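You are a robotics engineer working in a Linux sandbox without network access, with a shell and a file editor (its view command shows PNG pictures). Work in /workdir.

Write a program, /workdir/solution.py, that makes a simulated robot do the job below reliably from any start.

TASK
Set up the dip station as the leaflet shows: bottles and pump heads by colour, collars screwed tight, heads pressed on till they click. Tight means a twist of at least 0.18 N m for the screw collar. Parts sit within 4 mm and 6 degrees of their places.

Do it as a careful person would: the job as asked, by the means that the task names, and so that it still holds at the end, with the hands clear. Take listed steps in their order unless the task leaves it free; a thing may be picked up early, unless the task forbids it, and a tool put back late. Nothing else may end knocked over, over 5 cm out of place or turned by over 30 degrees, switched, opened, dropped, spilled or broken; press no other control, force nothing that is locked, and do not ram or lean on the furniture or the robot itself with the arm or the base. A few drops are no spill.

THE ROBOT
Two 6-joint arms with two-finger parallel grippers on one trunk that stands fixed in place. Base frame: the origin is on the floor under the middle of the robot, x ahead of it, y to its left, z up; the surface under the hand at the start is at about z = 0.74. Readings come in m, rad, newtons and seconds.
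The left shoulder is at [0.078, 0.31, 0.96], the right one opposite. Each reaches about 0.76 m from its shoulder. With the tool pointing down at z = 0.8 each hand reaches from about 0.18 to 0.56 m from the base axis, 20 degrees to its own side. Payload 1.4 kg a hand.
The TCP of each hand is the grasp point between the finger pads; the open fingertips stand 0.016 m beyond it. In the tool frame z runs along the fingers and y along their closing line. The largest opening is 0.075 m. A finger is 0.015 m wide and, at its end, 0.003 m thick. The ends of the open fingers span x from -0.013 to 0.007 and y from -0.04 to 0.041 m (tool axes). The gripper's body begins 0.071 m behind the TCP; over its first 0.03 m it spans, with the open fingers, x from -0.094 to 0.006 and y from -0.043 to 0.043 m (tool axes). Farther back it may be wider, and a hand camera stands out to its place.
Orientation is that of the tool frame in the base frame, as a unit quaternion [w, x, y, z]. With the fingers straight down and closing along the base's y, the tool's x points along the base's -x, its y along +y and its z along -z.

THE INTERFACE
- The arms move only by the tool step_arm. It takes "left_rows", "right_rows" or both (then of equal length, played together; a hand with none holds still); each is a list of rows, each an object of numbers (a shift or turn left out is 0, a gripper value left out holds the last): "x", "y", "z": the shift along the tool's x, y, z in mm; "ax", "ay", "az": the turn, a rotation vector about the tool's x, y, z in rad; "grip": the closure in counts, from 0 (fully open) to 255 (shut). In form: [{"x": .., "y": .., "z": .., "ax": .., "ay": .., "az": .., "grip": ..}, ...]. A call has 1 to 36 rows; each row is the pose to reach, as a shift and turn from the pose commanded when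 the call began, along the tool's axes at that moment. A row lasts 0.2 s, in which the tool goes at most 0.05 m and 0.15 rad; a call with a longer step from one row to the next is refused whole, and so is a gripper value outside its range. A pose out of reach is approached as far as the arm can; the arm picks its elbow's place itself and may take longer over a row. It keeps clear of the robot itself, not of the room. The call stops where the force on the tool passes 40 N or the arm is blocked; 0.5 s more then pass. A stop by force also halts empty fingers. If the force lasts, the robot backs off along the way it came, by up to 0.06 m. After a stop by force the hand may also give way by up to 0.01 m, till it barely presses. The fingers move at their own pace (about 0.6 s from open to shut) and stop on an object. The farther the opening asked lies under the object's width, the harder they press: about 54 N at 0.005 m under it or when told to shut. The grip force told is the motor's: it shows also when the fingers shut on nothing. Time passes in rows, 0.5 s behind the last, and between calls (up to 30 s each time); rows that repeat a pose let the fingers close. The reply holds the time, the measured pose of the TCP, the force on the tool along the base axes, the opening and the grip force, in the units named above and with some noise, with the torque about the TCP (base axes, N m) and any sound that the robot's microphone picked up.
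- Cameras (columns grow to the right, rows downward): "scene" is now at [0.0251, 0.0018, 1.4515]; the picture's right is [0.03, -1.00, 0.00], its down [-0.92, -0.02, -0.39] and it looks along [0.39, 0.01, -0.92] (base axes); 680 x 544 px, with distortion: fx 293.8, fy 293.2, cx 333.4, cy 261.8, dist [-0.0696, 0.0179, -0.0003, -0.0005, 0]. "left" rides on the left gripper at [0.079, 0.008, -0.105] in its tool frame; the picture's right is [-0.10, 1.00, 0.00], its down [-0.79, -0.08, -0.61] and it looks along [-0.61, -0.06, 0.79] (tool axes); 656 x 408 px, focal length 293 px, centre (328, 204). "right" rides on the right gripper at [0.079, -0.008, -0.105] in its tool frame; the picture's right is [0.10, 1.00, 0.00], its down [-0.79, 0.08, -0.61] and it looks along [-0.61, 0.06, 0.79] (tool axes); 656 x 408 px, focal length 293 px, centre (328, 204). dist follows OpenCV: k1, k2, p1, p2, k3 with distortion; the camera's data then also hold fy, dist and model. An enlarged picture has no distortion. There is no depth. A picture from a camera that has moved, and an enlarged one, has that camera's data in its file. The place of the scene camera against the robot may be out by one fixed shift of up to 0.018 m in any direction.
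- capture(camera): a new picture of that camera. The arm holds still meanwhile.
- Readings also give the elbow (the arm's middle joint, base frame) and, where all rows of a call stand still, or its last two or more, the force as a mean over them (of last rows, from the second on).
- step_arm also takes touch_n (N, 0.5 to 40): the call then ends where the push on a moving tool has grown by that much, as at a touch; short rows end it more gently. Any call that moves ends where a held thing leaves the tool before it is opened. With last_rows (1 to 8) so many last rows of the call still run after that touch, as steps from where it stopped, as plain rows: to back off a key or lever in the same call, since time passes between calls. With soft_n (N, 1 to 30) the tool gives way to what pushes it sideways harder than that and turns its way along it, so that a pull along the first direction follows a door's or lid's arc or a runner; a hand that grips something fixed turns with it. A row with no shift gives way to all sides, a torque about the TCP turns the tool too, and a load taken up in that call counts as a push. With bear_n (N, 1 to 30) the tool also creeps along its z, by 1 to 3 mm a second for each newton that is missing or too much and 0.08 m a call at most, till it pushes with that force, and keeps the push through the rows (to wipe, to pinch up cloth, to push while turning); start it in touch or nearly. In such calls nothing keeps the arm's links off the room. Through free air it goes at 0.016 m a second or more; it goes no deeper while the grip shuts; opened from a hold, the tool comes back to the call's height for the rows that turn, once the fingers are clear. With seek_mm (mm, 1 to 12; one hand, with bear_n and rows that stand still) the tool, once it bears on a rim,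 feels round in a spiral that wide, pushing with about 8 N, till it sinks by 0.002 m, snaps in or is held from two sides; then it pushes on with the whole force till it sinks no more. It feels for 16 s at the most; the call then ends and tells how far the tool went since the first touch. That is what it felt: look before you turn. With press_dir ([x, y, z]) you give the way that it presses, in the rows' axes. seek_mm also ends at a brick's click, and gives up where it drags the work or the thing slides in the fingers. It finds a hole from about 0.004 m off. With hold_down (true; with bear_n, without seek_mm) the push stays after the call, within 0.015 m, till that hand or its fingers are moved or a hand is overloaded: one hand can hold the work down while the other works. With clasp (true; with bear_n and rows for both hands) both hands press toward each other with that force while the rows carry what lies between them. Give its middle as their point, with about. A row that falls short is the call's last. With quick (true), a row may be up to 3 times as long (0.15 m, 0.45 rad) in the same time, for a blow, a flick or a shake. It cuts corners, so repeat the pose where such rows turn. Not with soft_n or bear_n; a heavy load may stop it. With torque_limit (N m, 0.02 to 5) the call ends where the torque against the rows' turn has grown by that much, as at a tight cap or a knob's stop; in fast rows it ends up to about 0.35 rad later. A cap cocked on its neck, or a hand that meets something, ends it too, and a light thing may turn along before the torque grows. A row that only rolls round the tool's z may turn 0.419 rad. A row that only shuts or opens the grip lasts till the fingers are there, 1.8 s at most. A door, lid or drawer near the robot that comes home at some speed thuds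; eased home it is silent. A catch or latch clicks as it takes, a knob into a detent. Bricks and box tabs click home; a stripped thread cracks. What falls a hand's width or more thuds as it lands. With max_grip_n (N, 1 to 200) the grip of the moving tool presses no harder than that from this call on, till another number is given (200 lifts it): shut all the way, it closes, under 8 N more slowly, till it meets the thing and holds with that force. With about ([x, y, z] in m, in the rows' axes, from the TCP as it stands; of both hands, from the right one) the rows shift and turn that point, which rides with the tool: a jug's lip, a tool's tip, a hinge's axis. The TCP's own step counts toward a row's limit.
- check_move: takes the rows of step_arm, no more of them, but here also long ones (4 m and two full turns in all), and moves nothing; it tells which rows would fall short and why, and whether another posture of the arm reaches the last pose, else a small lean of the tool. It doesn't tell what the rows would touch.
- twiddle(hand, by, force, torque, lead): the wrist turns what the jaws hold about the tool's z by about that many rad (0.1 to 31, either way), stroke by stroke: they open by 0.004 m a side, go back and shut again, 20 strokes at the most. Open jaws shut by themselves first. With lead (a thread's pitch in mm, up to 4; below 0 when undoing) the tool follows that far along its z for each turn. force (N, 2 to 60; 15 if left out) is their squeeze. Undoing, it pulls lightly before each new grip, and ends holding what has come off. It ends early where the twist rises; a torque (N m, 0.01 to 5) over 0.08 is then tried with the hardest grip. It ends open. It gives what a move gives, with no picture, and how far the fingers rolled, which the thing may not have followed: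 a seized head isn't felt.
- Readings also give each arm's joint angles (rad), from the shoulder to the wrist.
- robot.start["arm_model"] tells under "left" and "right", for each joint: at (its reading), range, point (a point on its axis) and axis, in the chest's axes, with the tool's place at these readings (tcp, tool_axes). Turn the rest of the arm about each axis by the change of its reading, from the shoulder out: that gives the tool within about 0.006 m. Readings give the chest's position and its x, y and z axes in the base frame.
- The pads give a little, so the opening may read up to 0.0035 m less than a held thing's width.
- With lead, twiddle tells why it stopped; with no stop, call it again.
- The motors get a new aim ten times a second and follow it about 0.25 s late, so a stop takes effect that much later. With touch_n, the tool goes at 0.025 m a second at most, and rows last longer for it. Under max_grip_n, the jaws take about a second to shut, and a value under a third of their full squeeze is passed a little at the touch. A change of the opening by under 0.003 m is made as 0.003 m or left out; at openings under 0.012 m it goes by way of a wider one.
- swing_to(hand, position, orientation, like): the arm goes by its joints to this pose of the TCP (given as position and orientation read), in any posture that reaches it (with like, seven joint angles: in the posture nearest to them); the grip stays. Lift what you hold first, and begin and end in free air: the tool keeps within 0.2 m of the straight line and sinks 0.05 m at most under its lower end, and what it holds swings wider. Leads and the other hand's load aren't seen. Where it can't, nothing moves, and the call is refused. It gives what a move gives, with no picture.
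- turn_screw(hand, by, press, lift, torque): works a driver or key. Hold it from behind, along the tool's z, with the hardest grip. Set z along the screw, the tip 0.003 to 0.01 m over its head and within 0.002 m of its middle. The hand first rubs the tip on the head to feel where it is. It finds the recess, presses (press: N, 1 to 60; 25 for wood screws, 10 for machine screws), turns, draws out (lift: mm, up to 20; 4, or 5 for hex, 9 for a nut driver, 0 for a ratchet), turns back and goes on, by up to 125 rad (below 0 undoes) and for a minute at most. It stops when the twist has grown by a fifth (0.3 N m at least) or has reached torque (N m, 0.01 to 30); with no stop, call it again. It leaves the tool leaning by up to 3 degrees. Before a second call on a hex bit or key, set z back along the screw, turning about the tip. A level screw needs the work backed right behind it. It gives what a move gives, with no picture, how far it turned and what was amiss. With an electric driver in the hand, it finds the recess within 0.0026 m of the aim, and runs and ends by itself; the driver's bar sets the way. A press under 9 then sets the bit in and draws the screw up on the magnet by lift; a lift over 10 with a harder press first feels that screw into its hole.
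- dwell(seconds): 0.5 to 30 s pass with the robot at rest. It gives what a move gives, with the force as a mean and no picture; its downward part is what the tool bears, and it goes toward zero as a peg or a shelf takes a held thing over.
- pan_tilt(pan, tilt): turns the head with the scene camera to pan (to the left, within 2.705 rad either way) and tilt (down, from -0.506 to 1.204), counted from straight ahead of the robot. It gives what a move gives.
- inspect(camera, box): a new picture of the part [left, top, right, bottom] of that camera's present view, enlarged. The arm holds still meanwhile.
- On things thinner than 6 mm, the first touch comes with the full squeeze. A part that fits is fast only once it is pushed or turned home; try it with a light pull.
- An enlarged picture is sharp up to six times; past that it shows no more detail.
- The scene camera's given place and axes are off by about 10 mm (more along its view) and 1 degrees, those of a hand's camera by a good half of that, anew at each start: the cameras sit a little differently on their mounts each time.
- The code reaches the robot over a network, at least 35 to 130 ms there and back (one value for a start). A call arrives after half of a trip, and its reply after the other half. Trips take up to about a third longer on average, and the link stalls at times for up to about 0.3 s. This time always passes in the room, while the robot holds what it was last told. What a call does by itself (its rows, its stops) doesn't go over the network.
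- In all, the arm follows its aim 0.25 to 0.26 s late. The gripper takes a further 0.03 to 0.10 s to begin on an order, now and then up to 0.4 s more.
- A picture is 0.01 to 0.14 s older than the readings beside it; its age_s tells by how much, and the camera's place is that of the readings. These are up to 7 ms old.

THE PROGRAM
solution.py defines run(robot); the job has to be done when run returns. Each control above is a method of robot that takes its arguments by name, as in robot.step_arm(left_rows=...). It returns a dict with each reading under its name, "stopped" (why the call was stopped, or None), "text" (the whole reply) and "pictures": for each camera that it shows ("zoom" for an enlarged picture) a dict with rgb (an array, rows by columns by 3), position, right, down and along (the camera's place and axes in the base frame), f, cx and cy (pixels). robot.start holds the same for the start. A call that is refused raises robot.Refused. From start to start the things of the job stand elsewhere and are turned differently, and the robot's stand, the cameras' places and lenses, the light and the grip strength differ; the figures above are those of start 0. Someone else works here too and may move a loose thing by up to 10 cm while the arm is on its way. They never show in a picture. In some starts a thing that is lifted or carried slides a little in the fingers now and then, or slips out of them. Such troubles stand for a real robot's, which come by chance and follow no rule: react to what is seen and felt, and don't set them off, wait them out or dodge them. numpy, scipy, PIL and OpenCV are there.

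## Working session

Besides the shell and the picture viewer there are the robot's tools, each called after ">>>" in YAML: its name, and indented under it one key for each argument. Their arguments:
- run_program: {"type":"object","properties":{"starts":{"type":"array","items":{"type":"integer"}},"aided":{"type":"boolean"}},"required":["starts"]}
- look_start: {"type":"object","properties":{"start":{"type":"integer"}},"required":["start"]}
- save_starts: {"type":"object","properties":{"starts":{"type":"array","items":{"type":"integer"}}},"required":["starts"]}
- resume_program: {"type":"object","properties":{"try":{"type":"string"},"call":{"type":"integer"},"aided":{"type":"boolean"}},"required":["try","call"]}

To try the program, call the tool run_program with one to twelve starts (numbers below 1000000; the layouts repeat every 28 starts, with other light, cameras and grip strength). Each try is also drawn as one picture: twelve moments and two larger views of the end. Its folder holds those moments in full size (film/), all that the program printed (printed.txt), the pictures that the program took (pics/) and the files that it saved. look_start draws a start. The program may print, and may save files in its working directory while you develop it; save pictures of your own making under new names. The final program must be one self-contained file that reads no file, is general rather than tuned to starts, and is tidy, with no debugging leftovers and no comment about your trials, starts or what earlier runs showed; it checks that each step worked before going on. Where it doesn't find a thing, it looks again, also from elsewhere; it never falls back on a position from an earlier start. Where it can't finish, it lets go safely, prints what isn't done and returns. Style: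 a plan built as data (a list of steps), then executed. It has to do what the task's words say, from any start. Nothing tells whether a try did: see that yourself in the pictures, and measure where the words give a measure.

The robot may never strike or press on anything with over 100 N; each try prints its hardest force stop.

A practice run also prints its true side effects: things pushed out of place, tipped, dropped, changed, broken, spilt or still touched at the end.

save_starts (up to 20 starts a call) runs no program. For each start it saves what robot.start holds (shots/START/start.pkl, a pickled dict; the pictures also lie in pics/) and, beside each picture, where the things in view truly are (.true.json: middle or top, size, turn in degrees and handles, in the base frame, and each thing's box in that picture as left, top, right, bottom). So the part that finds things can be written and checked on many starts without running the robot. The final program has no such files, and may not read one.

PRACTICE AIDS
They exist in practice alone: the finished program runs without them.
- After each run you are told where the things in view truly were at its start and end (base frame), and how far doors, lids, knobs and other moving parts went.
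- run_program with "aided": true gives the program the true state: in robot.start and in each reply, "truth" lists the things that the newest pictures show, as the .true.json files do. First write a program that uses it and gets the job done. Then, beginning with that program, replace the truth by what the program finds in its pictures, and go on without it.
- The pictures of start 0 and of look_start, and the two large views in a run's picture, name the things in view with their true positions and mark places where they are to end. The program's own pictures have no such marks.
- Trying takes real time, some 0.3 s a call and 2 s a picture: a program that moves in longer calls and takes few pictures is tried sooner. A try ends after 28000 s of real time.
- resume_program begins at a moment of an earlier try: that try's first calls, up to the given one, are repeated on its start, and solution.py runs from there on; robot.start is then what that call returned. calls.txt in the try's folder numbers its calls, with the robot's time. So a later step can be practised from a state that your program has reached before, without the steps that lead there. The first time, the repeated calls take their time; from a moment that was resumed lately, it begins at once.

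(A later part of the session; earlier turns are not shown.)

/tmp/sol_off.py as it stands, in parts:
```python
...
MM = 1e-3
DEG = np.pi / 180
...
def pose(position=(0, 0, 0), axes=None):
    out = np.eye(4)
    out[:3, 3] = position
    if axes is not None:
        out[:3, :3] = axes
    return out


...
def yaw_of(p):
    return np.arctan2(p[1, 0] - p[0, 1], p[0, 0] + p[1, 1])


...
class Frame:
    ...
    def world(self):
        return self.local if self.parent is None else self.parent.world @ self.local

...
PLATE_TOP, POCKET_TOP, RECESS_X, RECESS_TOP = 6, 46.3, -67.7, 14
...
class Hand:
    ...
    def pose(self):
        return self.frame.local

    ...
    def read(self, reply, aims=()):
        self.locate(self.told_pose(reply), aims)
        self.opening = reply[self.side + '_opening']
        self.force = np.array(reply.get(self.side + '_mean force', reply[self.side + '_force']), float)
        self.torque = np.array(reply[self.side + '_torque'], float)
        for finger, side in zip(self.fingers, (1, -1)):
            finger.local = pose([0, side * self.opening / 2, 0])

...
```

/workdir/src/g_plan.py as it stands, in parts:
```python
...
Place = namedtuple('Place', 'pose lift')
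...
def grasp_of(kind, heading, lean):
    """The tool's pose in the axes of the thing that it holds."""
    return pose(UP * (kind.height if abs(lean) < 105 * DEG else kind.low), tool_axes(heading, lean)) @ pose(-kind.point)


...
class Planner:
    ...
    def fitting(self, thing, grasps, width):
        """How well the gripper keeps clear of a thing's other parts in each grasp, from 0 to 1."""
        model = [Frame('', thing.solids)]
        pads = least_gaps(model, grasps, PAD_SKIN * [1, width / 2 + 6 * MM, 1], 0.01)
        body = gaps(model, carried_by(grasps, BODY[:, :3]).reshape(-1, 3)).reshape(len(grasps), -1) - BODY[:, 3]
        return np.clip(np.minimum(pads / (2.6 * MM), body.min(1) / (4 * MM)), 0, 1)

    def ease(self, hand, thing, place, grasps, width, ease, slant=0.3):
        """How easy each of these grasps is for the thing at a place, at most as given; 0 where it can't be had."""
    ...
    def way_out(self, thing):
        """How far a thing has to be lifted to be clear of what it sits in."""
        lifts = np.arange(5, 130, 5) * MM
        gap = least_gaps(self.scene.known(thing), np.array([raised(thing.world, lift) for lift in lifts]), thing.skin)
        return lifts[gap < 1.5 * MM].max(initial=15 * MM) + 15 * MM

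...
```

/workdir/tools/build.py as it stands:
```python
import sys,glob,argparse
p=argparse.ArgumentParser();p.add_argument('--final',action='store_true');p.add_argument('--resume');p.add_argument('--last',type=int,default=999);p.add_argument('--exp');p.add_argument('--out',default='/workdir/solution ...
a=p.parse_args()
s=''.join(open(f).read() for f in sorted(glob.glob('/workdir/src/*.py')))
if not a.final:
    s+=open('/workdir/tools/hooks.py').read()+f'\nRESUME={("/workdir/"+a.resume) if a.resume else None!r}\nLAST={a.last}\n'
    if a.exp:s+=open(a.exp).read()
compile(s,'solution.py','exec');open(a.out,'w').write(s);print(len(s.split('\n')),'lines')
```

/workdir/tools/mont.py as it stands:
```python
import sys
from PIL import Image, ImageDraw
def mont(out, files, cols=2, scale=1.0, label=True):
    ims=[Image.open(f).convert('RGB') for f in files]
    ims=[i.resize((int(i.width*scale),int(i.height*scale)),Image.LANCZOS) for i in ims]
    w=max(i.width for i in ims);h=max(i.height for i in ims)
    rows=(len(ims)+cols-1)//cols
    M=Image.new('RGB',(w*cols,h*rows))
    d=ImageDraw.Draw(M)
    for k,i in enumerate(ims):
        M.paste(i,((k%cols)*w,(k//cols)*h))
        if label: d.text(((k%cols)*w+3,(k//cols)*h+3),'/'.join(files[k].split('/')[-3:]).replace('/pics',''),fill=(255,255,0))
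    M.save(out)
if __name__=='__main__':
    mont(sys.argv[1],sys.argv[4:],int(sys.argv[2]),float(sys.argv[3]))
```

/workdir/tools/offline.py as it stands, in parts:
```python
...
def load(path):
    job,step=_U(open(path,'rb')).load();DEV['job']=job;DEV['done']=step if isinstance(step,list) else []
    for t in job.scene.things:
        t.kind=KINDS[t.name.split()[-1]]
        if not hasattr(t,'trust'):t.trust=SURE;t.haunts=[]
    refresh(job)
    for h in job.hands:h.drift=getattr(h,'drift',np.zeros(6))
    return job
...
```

```bash
cd /workdir && grep -v "stops so far: [0-9]*, the hardest at [0-9]* N'\]$" runs/048_start37/log.txt | awk '/^\[32 /{f=1} /^\[212 /{f=0} f' | cut -c1-175 | head -150
```

```text
[32 53s]   look right  0.84 1077 [ 1.2 -0.8 -0.5 -0.   0.  -0.2]  0.3s
[32 53s] STEP 3 put the drip pan into its recess
[32 53s] HOP pan left lean 0 False [360.  60. 740.] tilt 0>0
[34 58s]   look right  0.82 1044 [ 0.2 -0.2 -0.   0.1  0.2 -0.3]  0.3s
[36 61s]   look left  0.98 122 [-1.9 -1.1 -0.6  0.2  0.2 -0.3]  0.3s
[36 61s]   confirm pan True 0.99 159 w0.99 m1.00  moved [ 0.  -0.  -0.   0.   0.   0.1] err [-0.2 -1.1  0. ] yaw 0.7 tilt 0
[41 68s]   look left  0.83 105 [-3.7  1.4 -0.7 -0.   0.1  0.3]  0.2s
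[41 68s]   confirm pan True 0.99 161 w0.82 m1.00  moved [-0.1 -0.1  0.   0.   0.   0.1] err [-0.3 -1.2  0.1] yaw 0.8 tilt 0
[45 74s]   gripped 49.3 [ 0.6  0.5 -0.3  0.2 -0.3  0. ] [ 0.2 -0.8  4.5]
[47 76s]   look right  0.81 933 [-0.3  0.5 -0.2  0.1  0.   0.1]  0.2s
[48 76s]   look left  0.88 173 [-0.3 -0.9 -0.   0.2 -0.   0.1]  0.3s
[48 76s]   confirm pan True 0.97 120 w0.06 m1.00  moved [ 0.1 -0.  -0.3 -0.1 -0.1 -0.1] err [-1.9 -1.  -1.2] yaw 0.6 tilt 0
[50 79s]   look left  0.85 423 [-0.7 -0.9 -1.5  0.2 -0.3 -0. ]  0.4s
[51 79s]   look right zoom 0.90 73 [-0.   0.4  0.2 -0.   0.   0. ]  0.1s
[51 79s]   confirm pan True 0.86 450 w0.89 m1.00  moved [-0.1 -0.   0.4 -0.8  0.5 -0.1] err [-1.  -1.9 -0.9] yaw 0.3 tilt 1
[52 82s]    robot: left stopped in row 9 (left hand): TOUCH 
[52 82s]   lowered [ 1.9 -0.   0.2 -0.2 -0.3 -0.1] [ 0.5 -1.4  1.2]
[56 87s]   look left  0.85 279 [-0.9  0.9 -1.8  0.3 -0.2  0.2]  0.2s
[57 87s]   look right zoom 0.87 123 [ 0.1  0.2  0.   0.  -0.   0. ]  0.2s
[57 87s]   confirm pan True 0.94 529 w0.91 m1.00  moved [-1.2  1.6 -0.1 -0.   0.   0.2] err [-1.1 -1.2  0.1] yaw -0.0 tilt 0
[57 87s] HOP pan left lean 10 False [440. 240. 740.] tilt 0>0
[59 90s]   look left  0.85 302 [-1.8  1.7 -2.   0.3  0.1  0.1]  0.3s
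[59 90s]   confirm pan True 0.89 135 w0.92 m1.00  moved [ 0.1 -0.1 -0.  -0.  -0.   0. ] err [-0.9 -1.2  0. ] yaw 0.0 tilt 0
[63 95s]   look left  0.87 342 [ 0.1  0.3 -1.2  0.1 -0.   0.1]  0.3s
[63 95s]   confirm pan True 0.90 159 w0.91 m1.00  moved [ 0.  -0.1 -0.  -0.   0.   0. ] err [-0.9 -1.3 -0. ] yaw 0.1 tilt 0
[66 100s]   gripped 49.3 [ 0.1  0.3 -0.1 -0.   0.   0.1] [ 1.  -1.1  4.5]
[68 101s]   look right  0.79 926 [-0.  -0.2 -0.2  0.   0.  -0. ]  0.2s
[69 101s]   look left  0.83 377 [-0.3  0.  -0.2  0.1 -0.1  0.1]  0.4s
[69 101s]   confirm pan True 0.94 137 w0.84 m1.00  moved [-0.2  0.1 -0.7  0.4  0.4 -0.2] err [-2.  -1.7 -1.5] yaw 0.0 tilt 0
[71 109s]   look left  0.90 576 [ 0.5 -0.4 -0.8 -0.  -0.3 -0.1]  0.3s
[72 109s]   look right zoom 0.86 512 [ 0.6 -0.3  0.1  0.   0.   0. ]  0.2s
[72 109s]   confirm pan True 0.86 455 w0.92 m1.00  moved [ 0.4 -0.1  1.1  0.1 -0.6 -0.1] err [-1.5  0.2 -1.1] yaw 0.2 tilt 0
[75 116s]    robot: left stopped in row 9 (left hand): TOUCH 
[75 116s]   lowered [-0.7 -0.2  0.3  0.1  0.2  0.1] [-1.7 -0.3  2.3]
[79 120s]   look left  0.89 662 [ 0.4  0.3 -0.8 -0.2 -0.2 -0.2]  0.3s
[80 120s]   look right zoom 0.88 534 [ 0.2 -0.2  0.2 -0.   0.   0. ]  0.2s
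[80 120s]   confirm pan True 0.94 508 w0.90 m1.00  moved [ 0.2  0.1 -0.1 -0.  -0.  -0.1] err [-1.4  0.7  0.1] yaw -0.1 tilt 0
[80 120s] HOP pan right lean 50 True [541.1  -2.4 745.9] tilt 0>0
[82 127s]   look left  0.78 765 [ 0.7 -0.5 -0.2 -0.2 -0.1  0.1]  0.3s
[84 133s]   look right  0.86 298 [ 0.4  1.7  1.1 -0.3 -0.2  0.1]  0.3s
[84 133s]   confirm pan True 0.88 156 w0.70 m1.00  moved [-0.1 -0.2 -0.  -0.   0.   0. ] err [-1.7  0.4  0.1] yaw -0.1 tilt 0
[88 137s]   look right  0.79 139 [ 1.5 -2.  -1.9 -0.2  0.  -0. ]  0.2s
[88 137s]   confirm pan True 0.81 258 w0.26 m0.81  moved [-0.2 -0.5 -0.   0.   0.   0.1] err [-2.  -0.4  0.1] yaw 0.0 tilt 0
[90 141s]   gripped 49.3 [ 0.8  0.1  0.1  0.1 -0.1 -0.3] [-0.6 -2.   2. ]
[92 143s]   look left  0.67 585 [-0.5  0.1 -0.8 -0.2 -0.  -0.2] ['red head', 'yellow head', 'green head'] 0.9s
[93 143s]   look right  0.84 184 [ 2.4 -2.8 -1.4 -0.3  0.1 -0.2]  0.2s
[93 143s]   confirm pan True 0.79 251 w0.23 m0.94  moved [0.6 0.4 2.  0.3 0.2 0.7] err [-1.7 -0.2 -0.2] yaw 0.4 tilt 2
[95 150s]   look right  0.91 606 [-0.7 -2.1  0.6 -0.6  0.2 -0.3]  0.4s
[96 150s]   look left zoom 0.87 1176 [-0.4 -0.2 -0.4 -0.   0.1 -0. ]  0.5s
[96 150s]   confirm pan True 0.67 414 w0.41 m1.00 WIDE 0.74 451 w0.57 m0.99 moved [-0.3  2.1 -0.4 -0.2 -0.1 -0.3] err [-0.9 -0.7  1.3] yaw 0.5 tilt 1
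[96 150s]   line up [-5.2  1.2 19.3 -0.4 -0.4 -1.6]
[99 156s]   look right  0.81 654 [-0.5 -2.7 -1.5 -0.1  0.1 -0.2]  0.5s
[100 156s]   look left zoom 0.88 1284 [-0.7 -0.  -1.3 -0.1 -0.  -0.1]  0.6s
[100 156s]   confirm pan True 0.74 457 w0.59 m1.00  moved [ 0.1 -0.1  0.  -0.  -0.  -0. ] err [-0.2 -0.8  0. ] yaw 0.0 tilt 0
[100 156s]   line up [-0.6 -2.8 -2.  -0.3 -0.2 -0.1]
[102 160s]   look right  0.82 638 [-2.5  0.6 -1.4 -0.1  0.2  0.1]  0.5s
[103 160s]   look left zoom 0.87 1277 [-0.5 -0.2 -0.9 -0.1  0.1 -0. ]  0.6s
[103 160s]   confirm pan True 0.76 466 w0.62 m1.00  moved [ 0.  0. -0. -0. -0. -0.] err [-0.7 -1.6  0.1] yaw -0.0 tilt 0
[103 160s]   line up [-2.1  0.4 -1.9 -0.1  0.3 -0.1]
[108 169s]   look right  0.83 602 [-0.4 -3.3 -1.  -0.2  0.1 -0.3]  0.6s
[109 169s]   look left zoom 0.88 1288 [-0.4 -0.  -0.8 -0.   0.1  0. ]  0.6s
[109 169s]   confirm pan True 0.77 473 w0.60 m0.99  moved [ 0.   0.  -0.1 -0.  -0.  -0. ] err [-0.6 -1.2 -0. ] yaw -0.2 tilt 1
[109 169s]   line up [-1.1 -3.3 -3.1 -0.4  0.5 -0.3]
[111 175s]    robot: right stopped in row 6 (right hand): TOUCH 
[111 175s]   lowered [ 3.3  4.5  7.5  1.1 -0.6  0.1] [-2.3 -0.9  1. ]
[112 176s]    robot: right stopped in row 4 (right hand): TOUCH 
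[112 176s]   lowered [ 2.8  4.6  7.1  1.1 -0.5  0.2] [-1.  -0.5  4.1]
[113 176s]   look right  0.78 478 [-2.9  1.5 -1.3  0.   0.3  0.2]  0.5s
[114 176s]   look left zoom 0.86 1229 [-0.2 -0.4 -0.9 -0.   0.  -0.1]  0.5s
[114 176s]   confirm pan True 0.68 413 w0.33 m1.00  moved [ 0.   0.   0.1  0.1  0.  -0. ] err [-0.8 -1.  -0. ] yaw 0.5 tilt 2
[114 176s]   not in [-0.2  6.2  5.9  1.2 -0.2  0.4]
[116 180s]   look right  0.80 674 [-1.4 -0.6 -0.6 -0.1  0.1 -0. ]  0.5s
[117 180s]   look left zoom 0.89 1262 [ 0.1 -0.1 -0.6 -0.   0.  -0.1]  0.5s
[117 180s]   confirm pan True 0.73 446 w0.59 m1.00  moved [ 0.  0.  0.  0.  0. -0.] err [-0.7 -0.4 -0.3] yaw 0.5 tilt 2
[117 180s]   line up [-1.1  5.9  2.7  1.2 -0.1  0.3]
[119 185s]   look right  0.82 649 [ 0.5 -3.4 -0.5 -0.1  0.  -0.3]  0.5s
[120 185s]   look left zoom 0.88 1258 [-0.1  0.1 -0.5 -0.   0.1 -0. ]  0.5s
[120 185s]   confirm pan True 0.70 427 w0.59 m1.00  moved [ 0.2 -0.1  0.1  0.1 -0.  -0.1] err [-1.4 -1.8  1.6] yaw -0.2 tilt 1
[120 185s]   line up [ 0.3 -2.8  0.6  0.4 -0.3 -0.3]
[122 189s]   look right  0.78 647 [-3.   1.8 -1.1 -0.2  0.   0.2]  0.5s
[123 189s]   look left zoom 0.86 1230 [-0.  -0.1 -0.3  0.   0.  -0. ]  0.5s
[123 189s]   confirm pan True 0.66 404 w0.57 m1.00  moved [-0.2 -0.1 -0.3 -0.1 -0.1  0. ] err [-0.4 -1.3  1.9] yaw 0.2 tilt 1
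[123 189s]   line up [-3.9  1.6 -2.1 -0.4  0.3  0.1]
[127 196s]   look right  0.77 478 [-0.4 -3.3 -1.3 -0.1  0.2 -0.3]  0.5s
[128 196s]   look left zoom 0.87 1268 [-0.1  0.  -0.5 -0.   0.  -0. ]  0.5s
[128 196s]   confirm pan True 0.73 453 w0.56 m0.99  moved [ 0.  -0.2 -0.2 -0.1  0.1 -0.1] err [-1.3 -1.8  0.8] yaw -0.1 tilt 1
[128 196s]   line up [-0.7 -2.9 -3.2 -0.1  0.3 -0.2]
[130 202s]    robot: right stopped in row 7 (right hand): TOUCH 
[130 202s]   lowered [ 2.5  4.1  7.2  1.1 -0.6  0.2] [-3.2 -1.3  3. ]
[131 204s]    robot: right stopped in row 5 (right hand): TOUCH 
[131 204s]   lowered [ 1.9  4.5  5.9  1.3 -0.6  0.2] [-4.1 -1.6  4.5]
[132 204s]   look right  0.79 511 [-2.1  0.9 -0.4  0.1  0.2  0.2]  0.5s
[133 204s]   look left zoom 0.86 1211 [-0.2 -0.3 -0.7 -0.   0.1 -0. ]  0.5s
[133 204s]   confirm pan True 0.54 327 w0.27 m1.00 WIDE 0.75 444 w0.42 m1.00 moved [ 0.1 -0.2 -0.2  0.5  0.5 -0.1] err [-0.8 -1.1 -0.6] yaw 0.4 tilt 2
[133 204s]   not in [-0.2  5.3  5.3  1.9  0.1  0.3]
[135 208s]   look right  0.80 644 [-1.2 -0.5 -0.9 -0.1  0.1 -0. ]  0.5s
[136 208s]   look left zoom 0.89 1281 [ 0.  -0.1 -0.6 -0.   0.  -0. ]  0.5s
[136 208s]   confirm pan True 0.69 415 w0.46 m1.00  moved [-0.1  0.1  0.1  0.   0.1 -0.1] err [ 0.  -1.5 -0.2] yaw 0.4 tilt 2
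[136 208s]   line up [-1.4  4.9  1.7  1.8  0.2  0.2]
[138 212s]   look right  0.84 695 [-1.2 -1.2 -0.4 -0.2  0.2  0. ]  0.4s
[139 212s]   look left zoom 0.86 1260 [-0.1  0.  -0.4 -0.   0.  -0. ]  0.5s
[139 212s]   confirm pan True 0.77 470 w0.62 m1.00  moved [ 0.1  0.2 -0.1 -0.  -0.1 -0. ] err [-1.  -1.   0.7] yaw -0.0 tilt 1
[139 212s]   line up [-1.4 -1.  -0.3 -0.1  0.2 -0.1]
[141 216s]   look right  0.82 688 [-1.7 -0.4 -0.6 -0.1  0.2 -0.1]  0.5s
[142 216s]   look left zoom 0.87 1280 [-0.1 -0.1 -0.5 -0.   0.  -0. ]  0.5s
[142 216s]   confirm pan True 0.76 470 w0.61 m1.00  moved [ 0.2  0.2 -0.1 -0.  -0.  -0.1] err [-1.1 -0.7  0.3] yaw 0.2 tilt 1
[142 216s]   line up [-1.5 -0.8 -0.8 -0.3  0.2  0.1]
[144 220s]   look right  0.82 681 [-0.9 -2.  -1.1 -0.   0.1 -0.1]  0.4s
[145 220s]   look left zoom 0.88 1290 [ 0.  -0.1 -0.5 -0.   0.  -0. ]  0.5s
[145 220s]   confirm pan True 0.72 444 w0.61 m1.00  moved [-0.1  0.1 -0.2 -0.1 -0.1  0.1] err [-0.7 -0.7  1. ] yaw 0.1 tilt 1
[145 220s]   line up [-1.  -1.8 -1.  -0.2 -0.1 -0. ]
[147 225s]    robot: right stopped in row 4 (right hand): TOUCH 
[147 225s]   lowered [ 0.3  0.2 11.2  0.3 -0.2 -0.2] [2.4 1.  4.4]
[148 227s]    robot: right stopped in row 6 (right hand): TOUCH 
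[148 227s]   lowered [ 2.1  3.5  5.6  1.  -0.2  0.2] [-1.2 -1.2  2.4]
[149 227s]   look right  0.78 488 [-2.1  0.8 -0.7  0.2  0.1  0.1]  0.5s
[150 227s]   look left zoom 0.86 1232 [-0.4 -0.4 -0.9 -0.   0.  -0. ]  0.5s
[150 227s]   confirm pan True 0.74 383 w0.46 m1.00  moved [ 0.1  0.1  0.1  0.2 -0.  -0. ] err [-0.6 -0.9  0.2] yaw 0.3 tilt 2
[150 227s]   not in [ 0.   4.4  5.1  1.4 -0.2  0.2]
[152 231s]   look right  0.78 417 [-1.1 -0.9 -1.6 -0.2  0.1  0. ]  0.4s
[153 231s]   look left zoom 0.87 1273 [-0.3 -0.5 -0.8 -0.   0.1 -0. ]  0.5s
[153 231s]   confirm pan True 0.65 389 w0.29 m1.00  moved [ 0.   0.   0.   0.1 -0.  -0. ] err [-0.6 -0.7  0.6] yaw 0.3 tilt 2
[153 231s]   line up [-0.9  3.5 -2.5  1.3 -0.3  0.2]
[156 236s]   look right  0.84 699 [-0.8 -2.  -0.2 -0.2  0.2 -0.2]  0.5s
[157 236s]   look left zoom 0.88 1263 [-0.5 -0.1 -0.6 -0.   0.1 -0. ]  0.6s
[157 236s]   confirm pan True 0.74 444 w0.60 m1.00  moved [ 0.   0.1 -0.   0.1  0.  -0. ] err [-0.  -0.8  0.3] yaw 0.0 tilt 1
[157 236s]   line up [-0.4 -1.9  1.3 -0.2 -0.1 -0.1]
[160 242s]   look right  0.81 676 [-2.   0.1 -1.9 -0.1 -0.   0.1]  0.5s
[161 242s]   look left zoom 0.87 1284 [-0.6 -0.4 -0.6 -0.   0.1 -0. ]  0.5s
[161 242s]   confirm pan True 0.74 449 w0.59 m1.00  moved [ 0.1  0.  -0.1  0.  -0.  -0.1] err [-1.1 -1.3  0.1] yaw -0.1 tilt 0
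[161 242s]   line up [-1.5  0.7 -2.9 -0.   0.1 -0.2]
[165 250s]   look right  0.81 686 [-0.5 -3.  -1.5 -0.2  0.3 -0.2]  0.5s
[166 250s]   look left zoom 0.88 1285 [-0.5 -0.3 -0.7 -0.   0.1 -0. ]  0.5s
[166 250s]   confirm pan True 0.76 461 w0.59 m0.99  moved [ 0.1  0.  -0.1  0.  -0.  -0.1] err [-0.9 -0.7 -0.1] yaw -0.2 tilt 0
[166 250s]   line up [-1.4 -2.8 -2.1 -0.2  0.4 -0.3]
[168 255s]    robot: right stopped in row 4 (right hand): TOUCH 
[168 255s]   lowered [ 0.  -0.2  9.6 -0.1  0.2 -0.1] [3.2 0.3 3.9]
[169 256s]    robot: right stopped in row 4 (right hand): TOUCH 
[169 256s]   lowered [ 0.4  0.  10.1 -0.1  0.1 -0.1] [2.8 0.1 4.3]
[170 267s]    robot: right stopped in row 3 (right hand): it sank and bears again, or is held from two sides; the commanded pose is now the measured one ['the right tool went 
[171 268s]    robot: right stopped in row 3 (right hand): TOUCH 
[171 268s]   lowered [ 1.5  8.2  6.   7.3 -1.8  0.6] [-6.  -1.1  3. ]
[172 268s]   look right  0.51 400 [-1.7  0.7  0.1  0.1  0.2  0. ] ['green bottle'] 0.8s
[173 268s]   look left zoom 0.84 1210 [-0.7 -0.7 -1.1 -0.1  0.1 -0. ]  0.6s
[173 268s]   confirm pan True 0.27 123 w0.27 m0.99 WIDE 0.46 189 w0.27 m1.00 moved [ 0.2  3.  -7.9 -0.7  0.7 -0.2] err [ 0.1  2.5 -7.9] yaw 0.8 tilt 2
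[173 268s]   not in [-0.1 11.9 -1.9  6.6 -0.9  0.4]
[175 274s]   look right  0.41 220 [-0.8 -0.3  1.   0.  -0.   0. ] ['yellow bottle', 'green bottle'] 0.4s
[176 274s]   look left zoom 0.86 1272 [-0.1 -0.4 -1.1 -0.   0.   0. ] ['rack'] 0.6s
[176 274s]   confirm pan True 0.33 163 w0.10 m1.00 WIDE 0.46 218 w0.16 m0.97 moved [ -1.4  -1.1 -12.9  -3.3  -0.    0.7] err [ -2.2   2.7 -20.3] yaw 1.4 tilt 2
[176 274s]   line up [-2.5 10.4 -9.3  3.3 -0.8  1.2]
```

```bash
cd /workdir && grep "passed its limit" runs/048_start37/log.txt | sed 's/ (the readings.*//' | awk '{printf "%s %s %s N; ", $1,$4,$(NF-1)}'; echo;  grep -v "stops so far" runs/048_start37/log.txt | grep "STEP\|IDENT\|RESCUE\|RELEASE\|HOP\|TROUBLE\|DROP" | cut -c1-150 | tail -n +42
```

```text
[287 right 49 N; [297 right 40 N; [304 right 50 N; [305 right 49 N; [306 right 50 N; [307 right 49 N; [308 right 53 N; [311 right 51 N; [312 right 48 N; [313 right 48 N; [314 right 47 N; [315 right 49 N; [318 right 48 N; [319 right 48 N; [320 right 58 N; [321 right 60 N; [322 right 42 N; [325 right 48 N; [326 right 47 N; [327 right 49 N; [328 right 49 N; [329 right 52 N; [332 right 78 N; [339 right 68 N; [340 right 58 N; [341 right 48 N; [342 right 46 N; [343 right 40 N; [346 right 50 N; [347 right 49 N; [348 right 50 N; [349 right 50 N; [353 right 62 N; [355 right 50 N; [357 right 49 N; [360 right 40 N; [362 right 49 N; [364 right 48 N; [373 right 52 N; [379 right 48 N; [380 right 45 N; [382 right 48 N; [383 right 48 N; [387 right 42 N; [389 right 54 N; [393 right 41 N; [395 right 46 N; [397 right 47 N; [400 right 54 N; [411 right 50 N; [411 in 50 N; [415 right 40 N; [488 right 51 N; [584 right 56 N; 
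[798 1401s] STEP 8 put a pump into the middle bottle
[812 1428s] IDENTIFIED pump 56 of 120 0.83 399 c0.74 True tilt 85 [-111.8  -90.9    3.3] err [-0.3  0.2 -0.5] yaw 4.1 tilt 85
[812 1428s] RESCUE pump left w 16 tool z [-0.1, -0.39, -0.92] slant -0.39 [ 0.  0. 92.]
[827 1476s] RELEASE pump [435.1 119.8 751.8] tilt 90 lean 10
[828 1480s] TROUBLE the pump slipped out of the fingers
[833 1486s] STEP 9 put a pump into the right bottle
[841 1497s] IDENTIFIED pump 37 of 62 0.89 371 c0.71 True tilt 85 [-158.8  106.4    3.2] err [-1.8 -0.   0.4] yaw 5.9 tilt 85
[841 1497s] HOP pump right lean 80 True [610.5 -87.3 758. ] tilt 85>0
[870 1562s] STEP 8 put a pump into the middle bottle
[870 1562s] HOP pump right lean 70 True [609.6  -1.5 758.1] tilt 85>0
[903 1626s] STEP 10 screw a collar onto the left bottle
[903 1626s] HOP collar right lean 20 False [ 440. -120.  740.] tilt 0>0
[927 1660s] HOP collar left lean 50 True [610.5  82.5 862. ] tilt 0>0
[942 1685s] TROUBLE the collar slipped out of the fingers
[947 1691s] STEP 11 screw a collar onto the middle bottle
[1123 2211s] HOP collar right lean 50 True [610.   -1.4 862.1] tilt 0>0
[1127 2220s] TROUBLE the collar isn't where it was
[1129 2223s] STEP 12 screw a collar onto the right bottle
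[1129 2223s] HOP collar right lean 50 True [610.4 -87.1 862. ] tilt 0>0
[1172 2280s] STEP 10 screw a collar onto the left bottle
[1684 3783s] TROUBLE the collar can't be found
[1686 3789s] STEP 11 screw a collar onto the middle bottle
[1686 3789s] HOP collar right lean 50 True [610.3  -1.4 862.1] tilt 0>0
[1714 3826s] STEP 10 screw a collar onto the left bottle
[1714 3826s] TROUBLE the collar can't be found
[1716 3830s] STEP 10 screw a collar onto the left bottle
[1716 3830s] TROUBLE the collar can't be found
[1718 3832s] STEP 10 screw a collar onto the left bottle
[1718 3832s] TROUBLE the collar can't be found
[1720 3834s] STEP 10 screw a collar onto the left bottle
[1720 3834s] TROUBLE the collar can't be found
[1722 3836s] STEP 10 screw a collar onto the left bottle
[1722 3836s] TROUBLE the collar can't be found
[1724 3838s] STEP 16 take the hands clear
```

```bash
cd /workdir && cat > /tmp/p.py <<'E'
exec(open('/workdir/tools/offline.py').read())
for run in sys.argv[1:]:
    ck=sorted(f for f in os.listdir(run) if f.startswith('ck_'))[3]
    job=load(run+'/'+ck);sc=job.scene;P=job.planner;t=sc.pan;kind=t.kind
    goal=Place(sc.station.world@pose(np.array([RECESS_X,0,PLATE_TOP])*MM),26*MM)
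    leans=np.arange(0,81,10)
    print(run,t.position/MM,yaw_of(t.world)/DEG,'cal',sc.hands[0].calibration[:6]/DEG,sc.hands[1].calibration[:6]/DEG)
    for nm,pl in (('start',Place(t.world,P.way_out(t))),('goal',goal)):
        for h in sc.hands:
            rows=[]
            for hd in kind.headings:
                g=np.array([grasp_of(kind,hd*DEG,l*DEG) for l in leans])
                free=P.fitting(t,g,kind.width);fw=(pl.pose@g)[:,2,0]<.1
                rows.append(P.ease(h,t,pl,g,kind.width,free*fw))
            print('  ',nm,h.side,' | '.join(' '.join('%2d'%(100*v) for v in r) for r in rows))
E
python /tmp/p.py runs/048_start37 runs/046_start9 runs/048_start56; grep -h "HOP pan" runs/04[1678]*/log.txt | awk '{print $5,$7,$8}' | sort | uniq -c
```

```text
runs/048_start37 [354.1 169.  740. ] 37.831106083511344 cal [ 0.5  0.3 -0.3 -1.8  0.4 -0.7] [ 0.1  0.2 -0.3 -4.9 -0.6  0.2]
   start left  0  0  0  0  0  0  0  0  0 | 95 95 94 91 88 65  0  0  0
   start right  0  0  0  0  0  0  0  0  0 |  0  0  0  0  0  0  0  0  0
   goal left  0  0  0  0  0  0  0  0  0 |  0  0  0  0  0  0  0  0  0
   goal right  0  0  0  0  6  6  0  0  0 |  0  0  0  0  0  0  0  0  0
runs/046_start9 [352.3 168.9 740. ] 37.89751803283613 cal [ 0.4  0.5 -0.  -2.   0.2 -0.8] [ 0.2 -0.1 -0.4 -4.5 -0.5  0.2]
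   start left  0  0  0  0  0  0  0  0  0 | 95 95 94 91 88 66  0  0  0
   start right  0  0  0  0  0  0  0  0  0 |  0  0  0  0  0  0  0  0  0
   goal left  0  0  0  0  0  0  0  0  0 |  0  0  0  0  6  0  0  0  0
   goal right  0  0  0  0  6  6  0  0  0 |  0  0  0  0  0  0  0  0  0
runs/048_start56 [387.1 166.1 739.9] 29.696707016285576 cal [ 1.   0.6 -0.1  0.1  1.2  0.2] [ 0.5 -0.4  0.1  5.   0.2 -2.2]
   start left  0  0  0  0  0  0  0  0  0 | 94 94 93 90 86 83  0  0  0
   start right  0  0  0 25 56 76  0  0  0 |  0  0  0  0  0  0  0  0  0
   goal left  0  0  0  0  0  0  0  0  0 |  0  0  0  7  0  0  0  0  0
   goal right  0  0  1  7  7  6  0  0  0 |  0  0  0  0  0  0  0  0  0
      1 left 0 False
      1 left 10 False
     22 left 30 True
      6 left 40 True
     12 right 30 True
      7 right 40 True
      2 right 50 True
```

```bash
cd /workdir && grep -v "stops so far: [0-9]*, the hardest at [0-9]* N'\]$" runs/048_start37/log.txt | awk '/^\[176 /{f=1} /^\[312 /{f=0} f' | grep -v "look "| cut -c1-165 | head -110; python tools/mont.py /tmp/v.png 2 0.5 runs/048_start37/ov_0166_{l,r}.jpg runs/048_start37/ov_0173_{l,r}.jpg runs/048_start37/ov_0176_{l,r}.jpg
```

```text
[176 274s]   confirm pan True 0.33 163 w0.10 m1.00 WIDE 0.46 218 w0.16 m0.97 moved [ -1.4  -1.1 -12.9  -3.3  -0.    0.7] err [ -2.2   2.7 -20.3] yaw 1.4 tilt 2
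[176 274s]   line up [-2.5 10.4 -9.3  3.3 -0.8  1.2]
[180 281s]   confirm pan False 0.33 173 w0.13 m0.98  moved [0. 0. 0. 0. 0. 0.] err [ -0.9   1.7 -19.2] yaw 1.7 tilt 2
[180 281s]   line up [ 0.7 -2.3  0.8 -0.1 -0.  -0.4]
[184 287s]   confirm pan False 0.45 235 w0.21 m0.99  moved [0. 0. 0. 0. 0. 0.] err [ -1.6   2.  -18.9] yaw 1.3 tilt 2
[184 287s]   line up [-2.1  1.  -2.  -0.1  0.4  0.2]
[191 297s]   confirm pan True 0.46 239 w0.22 m0.98  moved [ 0.4  0.2 -0.6 -0.3 -0.3 -0.2] err [ -0.5   1.4 -20.1] yaw 0.9 tilt 2
[191 297s]   line up [-0.9 -0.6 -2.2 -0.2  0.  -0.2]
[192 302s]   lowered [ 0.8  0.2 -2.5 -0.  -0.4 -0.1] [-1.2 -0.3 -1.1]
[194 302s]   confirm pan True 0.45 186 w0.20 m0.95  moved [-0.2 -0.3  0.6  0.   0.  -0.2] err [ -0.8   1.3 -19.3] yaw 0.8 tilt 1
[194 302s]   not in [-1.2 -0.7 -3.4 -0.1 -0.2 -0.3]
[195 306s] TROUBLE the pan doesn't go in
[198 307s]   confirm pan True 0.48 252 w0.22 m0.99 WIDE 0.53 267 w0.34 m0.98 moved [ 0.3 11.9 -3.9  0.6  0.2  0. ] err [ -1.4  13.5 -24.2] yaw 1.0 tilt 2
[199 310s] RELEASE pan [350.4  81.  741.2] tilt 1 lean 52
[204 315s]   confirm pan False 0.21 117 w0.18 m1.00  moved [0. 0. 0. 0. 0. 0.] err [  3.2  12.1 -22. ] yaw 1.3 tilt 3
[206 320s]   lowered [-1.7  0.9 -3.1  0.2  0.5  0.3] [ 0.3 -0.3  0.9]
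[211 324s]   confirm pan True 0.68 337 w0.25 m1.00 WIDE 0.90 422 w0.73 m1.00 moved [ -4.  -12.6  -0.5   0.3   0.1  -0.6] err [-1.2  0.9 -0.4] yaw 0.2 tilt 0
[212 326s] STEP 3 put the drip pan into its recess
[212 326s] TRACK red bottle [655.7 243.  765. ]
[220 337s] IDENTIFIED red bottle 1 of 121 0.85 717 c0.21 True tilt 0 [ 46.1 244.6   0.6] err [0.  0.5 0.6] yaw -0.4 tilt 0
[220 337s] TRACK green bottle [478.3 391.6 765. ]
[228 378s] IDENTIFIED green bottle 27 of 121 0.89 788 c0.35 True tilt 0 [-130.6  392.3    0.5] err [-0.7  0.2  0.5] yaw 0.4 tilt 0
[228 378s] HOP pan right lean 40 True [542.3  -2.2 745.7] tilt 0>0
[232 416s]   confirm pan True 0.96 156 w0.94 m1.00  moved [ 0.  -0.1 -0.1 -0.1 -0.1 -0. ] err [-1.3 -0.1 -1.2] yaw 0.2 tilt 0
[236 421s]   confirm pan True 0.92 215 w0.92 m1.00  moved [-0.  -0.1  0.  -0.1 -0.  -0. ] err [-1.4 -0.2 -1.2] yaw 0.2 tilt 0
[238 425s]   gripped 49.3 [ 0.1  0.6 -0.   0.  -0.1  0.2] [ 0.5 -1.4  4.7]
[241 426s]   confirm pan True 0.92 209 w0.94 m1.00  moved [-0.   0.1  0.  -0.3  0.1 -0.2] err [-2.1 -0.1 -1. ] yaw 0.1 tilt 1
[244 431s]   confirm pan True 0.51 269 w0.64 m1.00  moved [ 2.7  0.5 -0.7  0.3  0.5 -0.3] err [ -3.8  -2.8 -10.8] yaw -0.2 tilt 2
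[244 431s]   line up [ 1.8 -3.8 11.2 -0.1  1.  -1.2]
[249 438s]   confirm pan True 0.84 450 w0.73 m1.00  moved [-0.1  0.3  0.7  0.4 -0.6 -0.1] err [ 0.   0.6 -0.3] yaw -0.3 tilt 1
[249 438s]   line up [-4.1 -2.5 -1.2 -0.4 -0.5 -0.3]
[254 445s]   confirm pan True 0.85 455 w0.71 m1.00  moved [ 0.1  0.2  0.   0.1 -0.2 -0.1] err [-0.8 -0.8  0.4] yaw -0.1 tilt 0
[254 445s]   line up [-5.1 -3.8 -2.6 -0.1  0.2 -0.1]
[259 452s]   confirm pan True 0.84 445 w0.70 m1.00  moved [-0.1  0.1 -0.   0.  -0.1 -0. ] err [-0.1 -0.2  0.2] yaw -0.0 tilt 0
[259 452s]   line up [-7.4 -2.3 -1.8 -0.3  0.1 -0. ]
[265 464s]    robot: right stopped in row 4 (right hand): TOUCH 
[265 464s]   lowered [ 0.5  0.7 10.8 -0.1  0.1 -0. ] [ 1.2  0.6 -0.3]
[266 466s]    robot: right stopped in row 6 (right hand): TOUCH 
[266 466s]   lowered [ 4.3  2.4 10.7  0.3 -0.8 -0. ] [ 1.4  0.5 -1.3]
[268 466s]   confirm pan True 0.56 303 w0.48 m1.00 WIDE 0.76 401 w0.63 m1.00 moved [-1.7  1.6 -0.6  0.1 -0.1  0.1] err [0.3 3.4 0.6] yaw -0.3 tilt 0
[268 466s]   not in [-1.9 -0.6  9.6  0.2 -0.8 -0.3]
[271 469s]   confirm pan True 0.79 413 w0.63 m1.00  moved [ 0.2 -0.9  1.1  0.   0.2  0. ] err [-1.   1.6 -0.7] yaw -0.3 tilt 1
[271 469s]   line up [-5.3 -2.4  2.3  0.1 -0.1 -0.3]
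[278 479s]   confirm pan True 0.63 330 w0.57 m1.00  moved [ 0.2 -0.4  0.6  0.1  0.1  0. ] err [-6.4 -0.3 -2. ] yaw -0.3 tilt 1
[278 479s]   line up [-11.9  -7.3  -4.   -0.2   1.   -0.2]
[285 490s]   confirm pan True 0.68 355 w0.28 m1.00 WIDE 0.82 438 w0.81 m1.00 moved [ 0.7 -1.9  0.9 -1.7  0.   0.2] err [-0.4 -0.3  0.1] yaw -0.4 tilt 3
[285 490s]   line up [11.2 -7.3 17.1 -0.1 -3.9 -0.3]
[292 500s]   confirm pan True 0.43 231 w0.21 m1.00 WIDE 0.65 373 w0.41 m1.00 moved [ 0.1 -1.7  4.2 -3.1  0.8  0.1] err [-0.8 -0.7 -0.7] yaw 0.3 tilt 4
[292 500s]   line up [-5.3 -3.5  2.4 -3.6  1.1  0.2]
[295 507s]   lowered [-1.   0.1  9.  -0.1  0.6 -0.1] [-3.  -0.2 -1.3]
[296 508s]   lowered [-3.  -0.6  6.  -0.1  0.6  0.1] [3.4 1.2 1.5]
[298 520s]   lowered [-1.4  1.2  3.2  3.7 -2.8 -0.5] [-13.6  -3.8   5.8]
[300 520s]   confirm pan True 0.37 177 w0.22 m1.00 WIDE 0.73 391 w0.61 m1.00 moved [-0.3  0.7  2.4 -2.7 -0.  -0.1] err [-1.1  0.5  0.8] yaw -0.8 tilt 3
[300 520s]   not in [-0.8  0.7  5.8  0.8 -2.6 -0.7]
[303 524s]   confirm pan True 0.71 390 w0.58 m1.00  moved [-0.1  0.  -0.1 -0.1  0.2  0. ] err [-1.2  0.5 -0.1] yaw -0.8 tilt 3
[303 524s]   line up [-1.   0.7 -7.1  0.8 -2.3 -0.8]
[310 532s]   confirm pan True 0.70 438 w0.47 m1.00  moved [-0.1  0.  -0.  -0.1  0.1  0.2] err [-1.   0.6  0.1] yaw -0.9 tilt 2
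[310 532s]   line up [-0.8  0.6 -6.9  0.1 -2.  -0.9]
[317 542s]   confirm pan True 0.69 407 w0.35 m1.00  moved [-0.  -0.3 -0.2 -0.3 -0.1  0.2] err [-0.8  0.4 -0.1] yaw -1.2 tilt 3
[317 542s]   line up [-0.6  0.1 -7.1 -1.1 -2.  -1.1]
[324 552s]   confirm pan True 0.68 396 w0.32 m1.00  moved [-0.  -0.2 -0.1 -0.2 -0.1  0.2] err [-0.7  0.4 -0.1] yaw -1.2 tilt 3
[324 552s]   line up [-0.5 -0.1 -7.1 -2.  -2.2 -1.1]
[330 564s]   lowered [ 0.7 -0.4  5.9 -1.7 -2.4 -1.4] [ 1.4  1.7 -2.9]
[331 566s]   lowered [ 1.2 -0.4  6.8 -1.8 -2.3 -1.4] [-3.  -0.5  4.6]
[333 571s]   lowered [ 1.7 -0.   6.1 -1.8 -2.1 -1.4] [-20.6  -6.7   5.3]
[335 571s]   confirm pan True 0.67 389 w0.32 m1.00  moved [-0.1 -0.1 -0.2 -0.2  0.   0.2] err [-0.6  0.2  0.8] yaw -1.2 tilt 3
[335 571s]   not in [-0.4 -0.2  5.8 -2.  -2.1 -1.2]
[338 574s]   confirm pan True 0.67 389 w0.32 m0.99  moved [-0.1 -0.  -0.2 -0.1  0.   0.1] err [-0.6  0.1 -0.1] yaw -1.2 tilt 3
[338 574s]   line up [-0.4 -0.4 -7.1 -2.1 -2.2 -1.1]
[345 584s]   confirm pan True 0.51 298 w0.25 m1.00 WIDE 0.62 367 w0.31 m1.00 moved [ 0.1 -0.4  0.   0.7 -0.1  0.3] err [-0.6 -3.9  0.9] yaw -0.7 tilt 3
[345 584s]   line up [-0.4 -4.3 -7.1 -2.3 -2.2 -0.6]
[352 594s]   confirm pan True 0.55 319 w0.43 m1.00  moved [ 0.6  0.8 -0.5  0.  -0.1 -0.2] err [-0.2 -4.1  0.4] yaw -0.7 tilt 3
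[352 594s]   line up [-0.1 -3.8 -7.6 -3.2 -2.1 -0.6]
[359 606s]   confirm pan True 0.54 313 w0.39 m1.00 WIDE 0.66 381 w0.63 m1.00 moved [ 0.7 -0.8  0.1  0.9  0.   0.2] err [ 0.1 -5.1 -0.4] yaw -0.3 tilt 3
[359 606s]   line up [ 0.2 -4.6 -7.3 -2.5 -2.  -0.2]
[365 618s]   lowered [ 1.2 -3.9  6.  -2.5 -2.2 -0.2] [-6.  -0.8 -0.9]
[366 619s]   lowered [ 1.2 -3.9  6.  -2.5 -2.2 -0.2] [-7.1 -2.4  1.3]
[368 619s]   confirm pan True 0.65 368 w0.65 m1.00  moved [ 0.1  0.1 -0.1  0.1 -0.1  0. ] err [-0.1 -5.  -0.1] yaw -0.2 tilt 3
[368 619s]   not in [ 0.1 -4.5  6.  -2.5 -2.1 -0.1]
[371 623s]   confirm pan True 0.69 391 w0.66 m1.00  moved [ 0.2  0.5 -0.3 -0.1 -0.1 -0. ] err [-0.  -1.8 -0.2] yaw -0.2 tilt 3
[371 623s]   line up [ 0.2 -1.3 -7.2 -2.6 -2.2 -0.1]
[378 635s]   confirm pan True 0.60 346 w0.50 m1.00 WIDE 0.63 362 w0.61 m1.00 moved [ 0.5 -0.1 -0.1  0.5 -0.1 -0.4] err [-1.1 -6.9  1.3] yaw -0.7 tilt 3
[378 635s]   line up [-1.  -6.5 -6.7 -2.6 -1.8 -0.6]
[385 645s]   confirm pan True 0.52 291 w0.27 m1.00 WIDE 0.71 376 w0.62 m1.00 moved [-0.2 -0.  -0.1  0.8 -0.3 -0. ] err [ 0.2 -0.9 -0.2] yaw -0.1 tilt 3
[385 645s]   line up [ 0.3 -0.5 -7.2 -2.6 -2.  -0. ]
[392 656s]   confirm pan True 0.67 361 w0.52 m1.00  moved [ 0.   0.1  0.1  0.1  0.3 -0.1] err [ 0.2 -0.9  0. ] yaw 0.1 tilt 2
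[392 656s]   line up [ 0.3 -0.3 -7.  -2.  -1.8  0. ]
[398 667s]   lowered [ 3.3 -1.1  6.4 -2.  -2.  -0.1] [-28.4  -7.6   5.8]
[399 668s]   lowered [ 3.  -1.2  6.1 -2.1 -2.  -0.1] [-23.9  -6.3   4.5]
[401 676s]   lowered [-0.5  0.2  5.2 -1.9 -2.   0.4] [-2.9 -1.6  4.7]
[403 676s]   confirm pan True 0.72 381 w0.62 m1.00  moved [-0.  -0.1 -0.1 -0.1 -0.  -0. ] err [-0. -1. -0.] yaw 0.4 tilt 2
[403 676s]   not in [ 0.1 -0.4  6.  -1.8 -1.9  0.3]
[404 679s] TROUBLE the pan doesn't go in
[407 680s]   confirm pan True 0.72 385 w0.63 m1.00  moved [-0.  -0.  -0.  -0.  -0.1 -0. ] err [-0.1 -0.9  0.1] yaw 0.4 tilt 3
[408 683s] RELEASE pan [345.5  62.9 741.4] tilt 1 lean 44
[411 686s] TROUBLE in recovery the right hand was stopped on its way: stopped in row 3 (right hand): the force on the tool passed its limit at 50 N (the readings are
[414 687s]   confirm pan True 0.61 335 w0.41 m1.00 WIDE 0.76 409 w0.69 m1.00 moved [ 0.1  0.1  0.1  1.  -0.1 -0.3] err [ 0.5 -1.  -0. ] yaw -0.5 tilt 4
[415 690s] RELEASE pan [345.6  62.8 740. ] tilt 0 lean 44
[418 696s]   confirm pan True 0.79 566 w0.79 m1.00  moved [ 0.2  0.2 -0.1  0.3  0.1 -0.1] err [-2.2  0.4 -0.1] yaw 0.6 tilt 1
[420 701s]   lowered [ 1.   1.2  1.2  0.3 -0.1 -0.2] [0.4 0.6 0.4]
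[425 705s]   confirm pan True 0.81 513 w0.82 m1.00  moved [-0.1 -0.2 -0.1  0.   0.  -0.2] err [-1.5  0.3 -0.1] yaw -0.1 tilt 0
[426 708s] STEP 3 put the drip pan into its recess
[426 708s] HOP pan right lean 40 True [542.4  -2.3 745.7] tilt 0>0
[430 712s]   confirm pan True 0.93 111 w0.84 m1.00  moved [ 0.  0. -0. -0.  0.  0.] err [-1.2  0.4 -0.2] yaw -0.1 tilt 0
[435 718s]   confirm pan True 0.87 200 w0.81 m1.00  moved [-0.2 -0.2 -0.  -0.   0.  -0. ] err [-1.4  0.1 -0.2] yaw -0.1 tilt 0
[438 724s]   gripped 49.3 [-0.7 -0.5 -0.5  0.1  0.2  0. ] [-0.4 -1.6  2.6]
[441 725s]   confirm pan True 0.87 194 w0.75 m1.00  moved [ 0.5  0.1  0.3 -0.1 -0.  -0. ] err [-1.6 -0.  -0. ] yaw -0.1 tilt 1
[442 732s] TROUBLE the pan slipped out of the fingers
[447 738s] STEP 3 put the drip pan into its recess
[447 738s] TRACK pan [509.5  -0.9 765. ]
```

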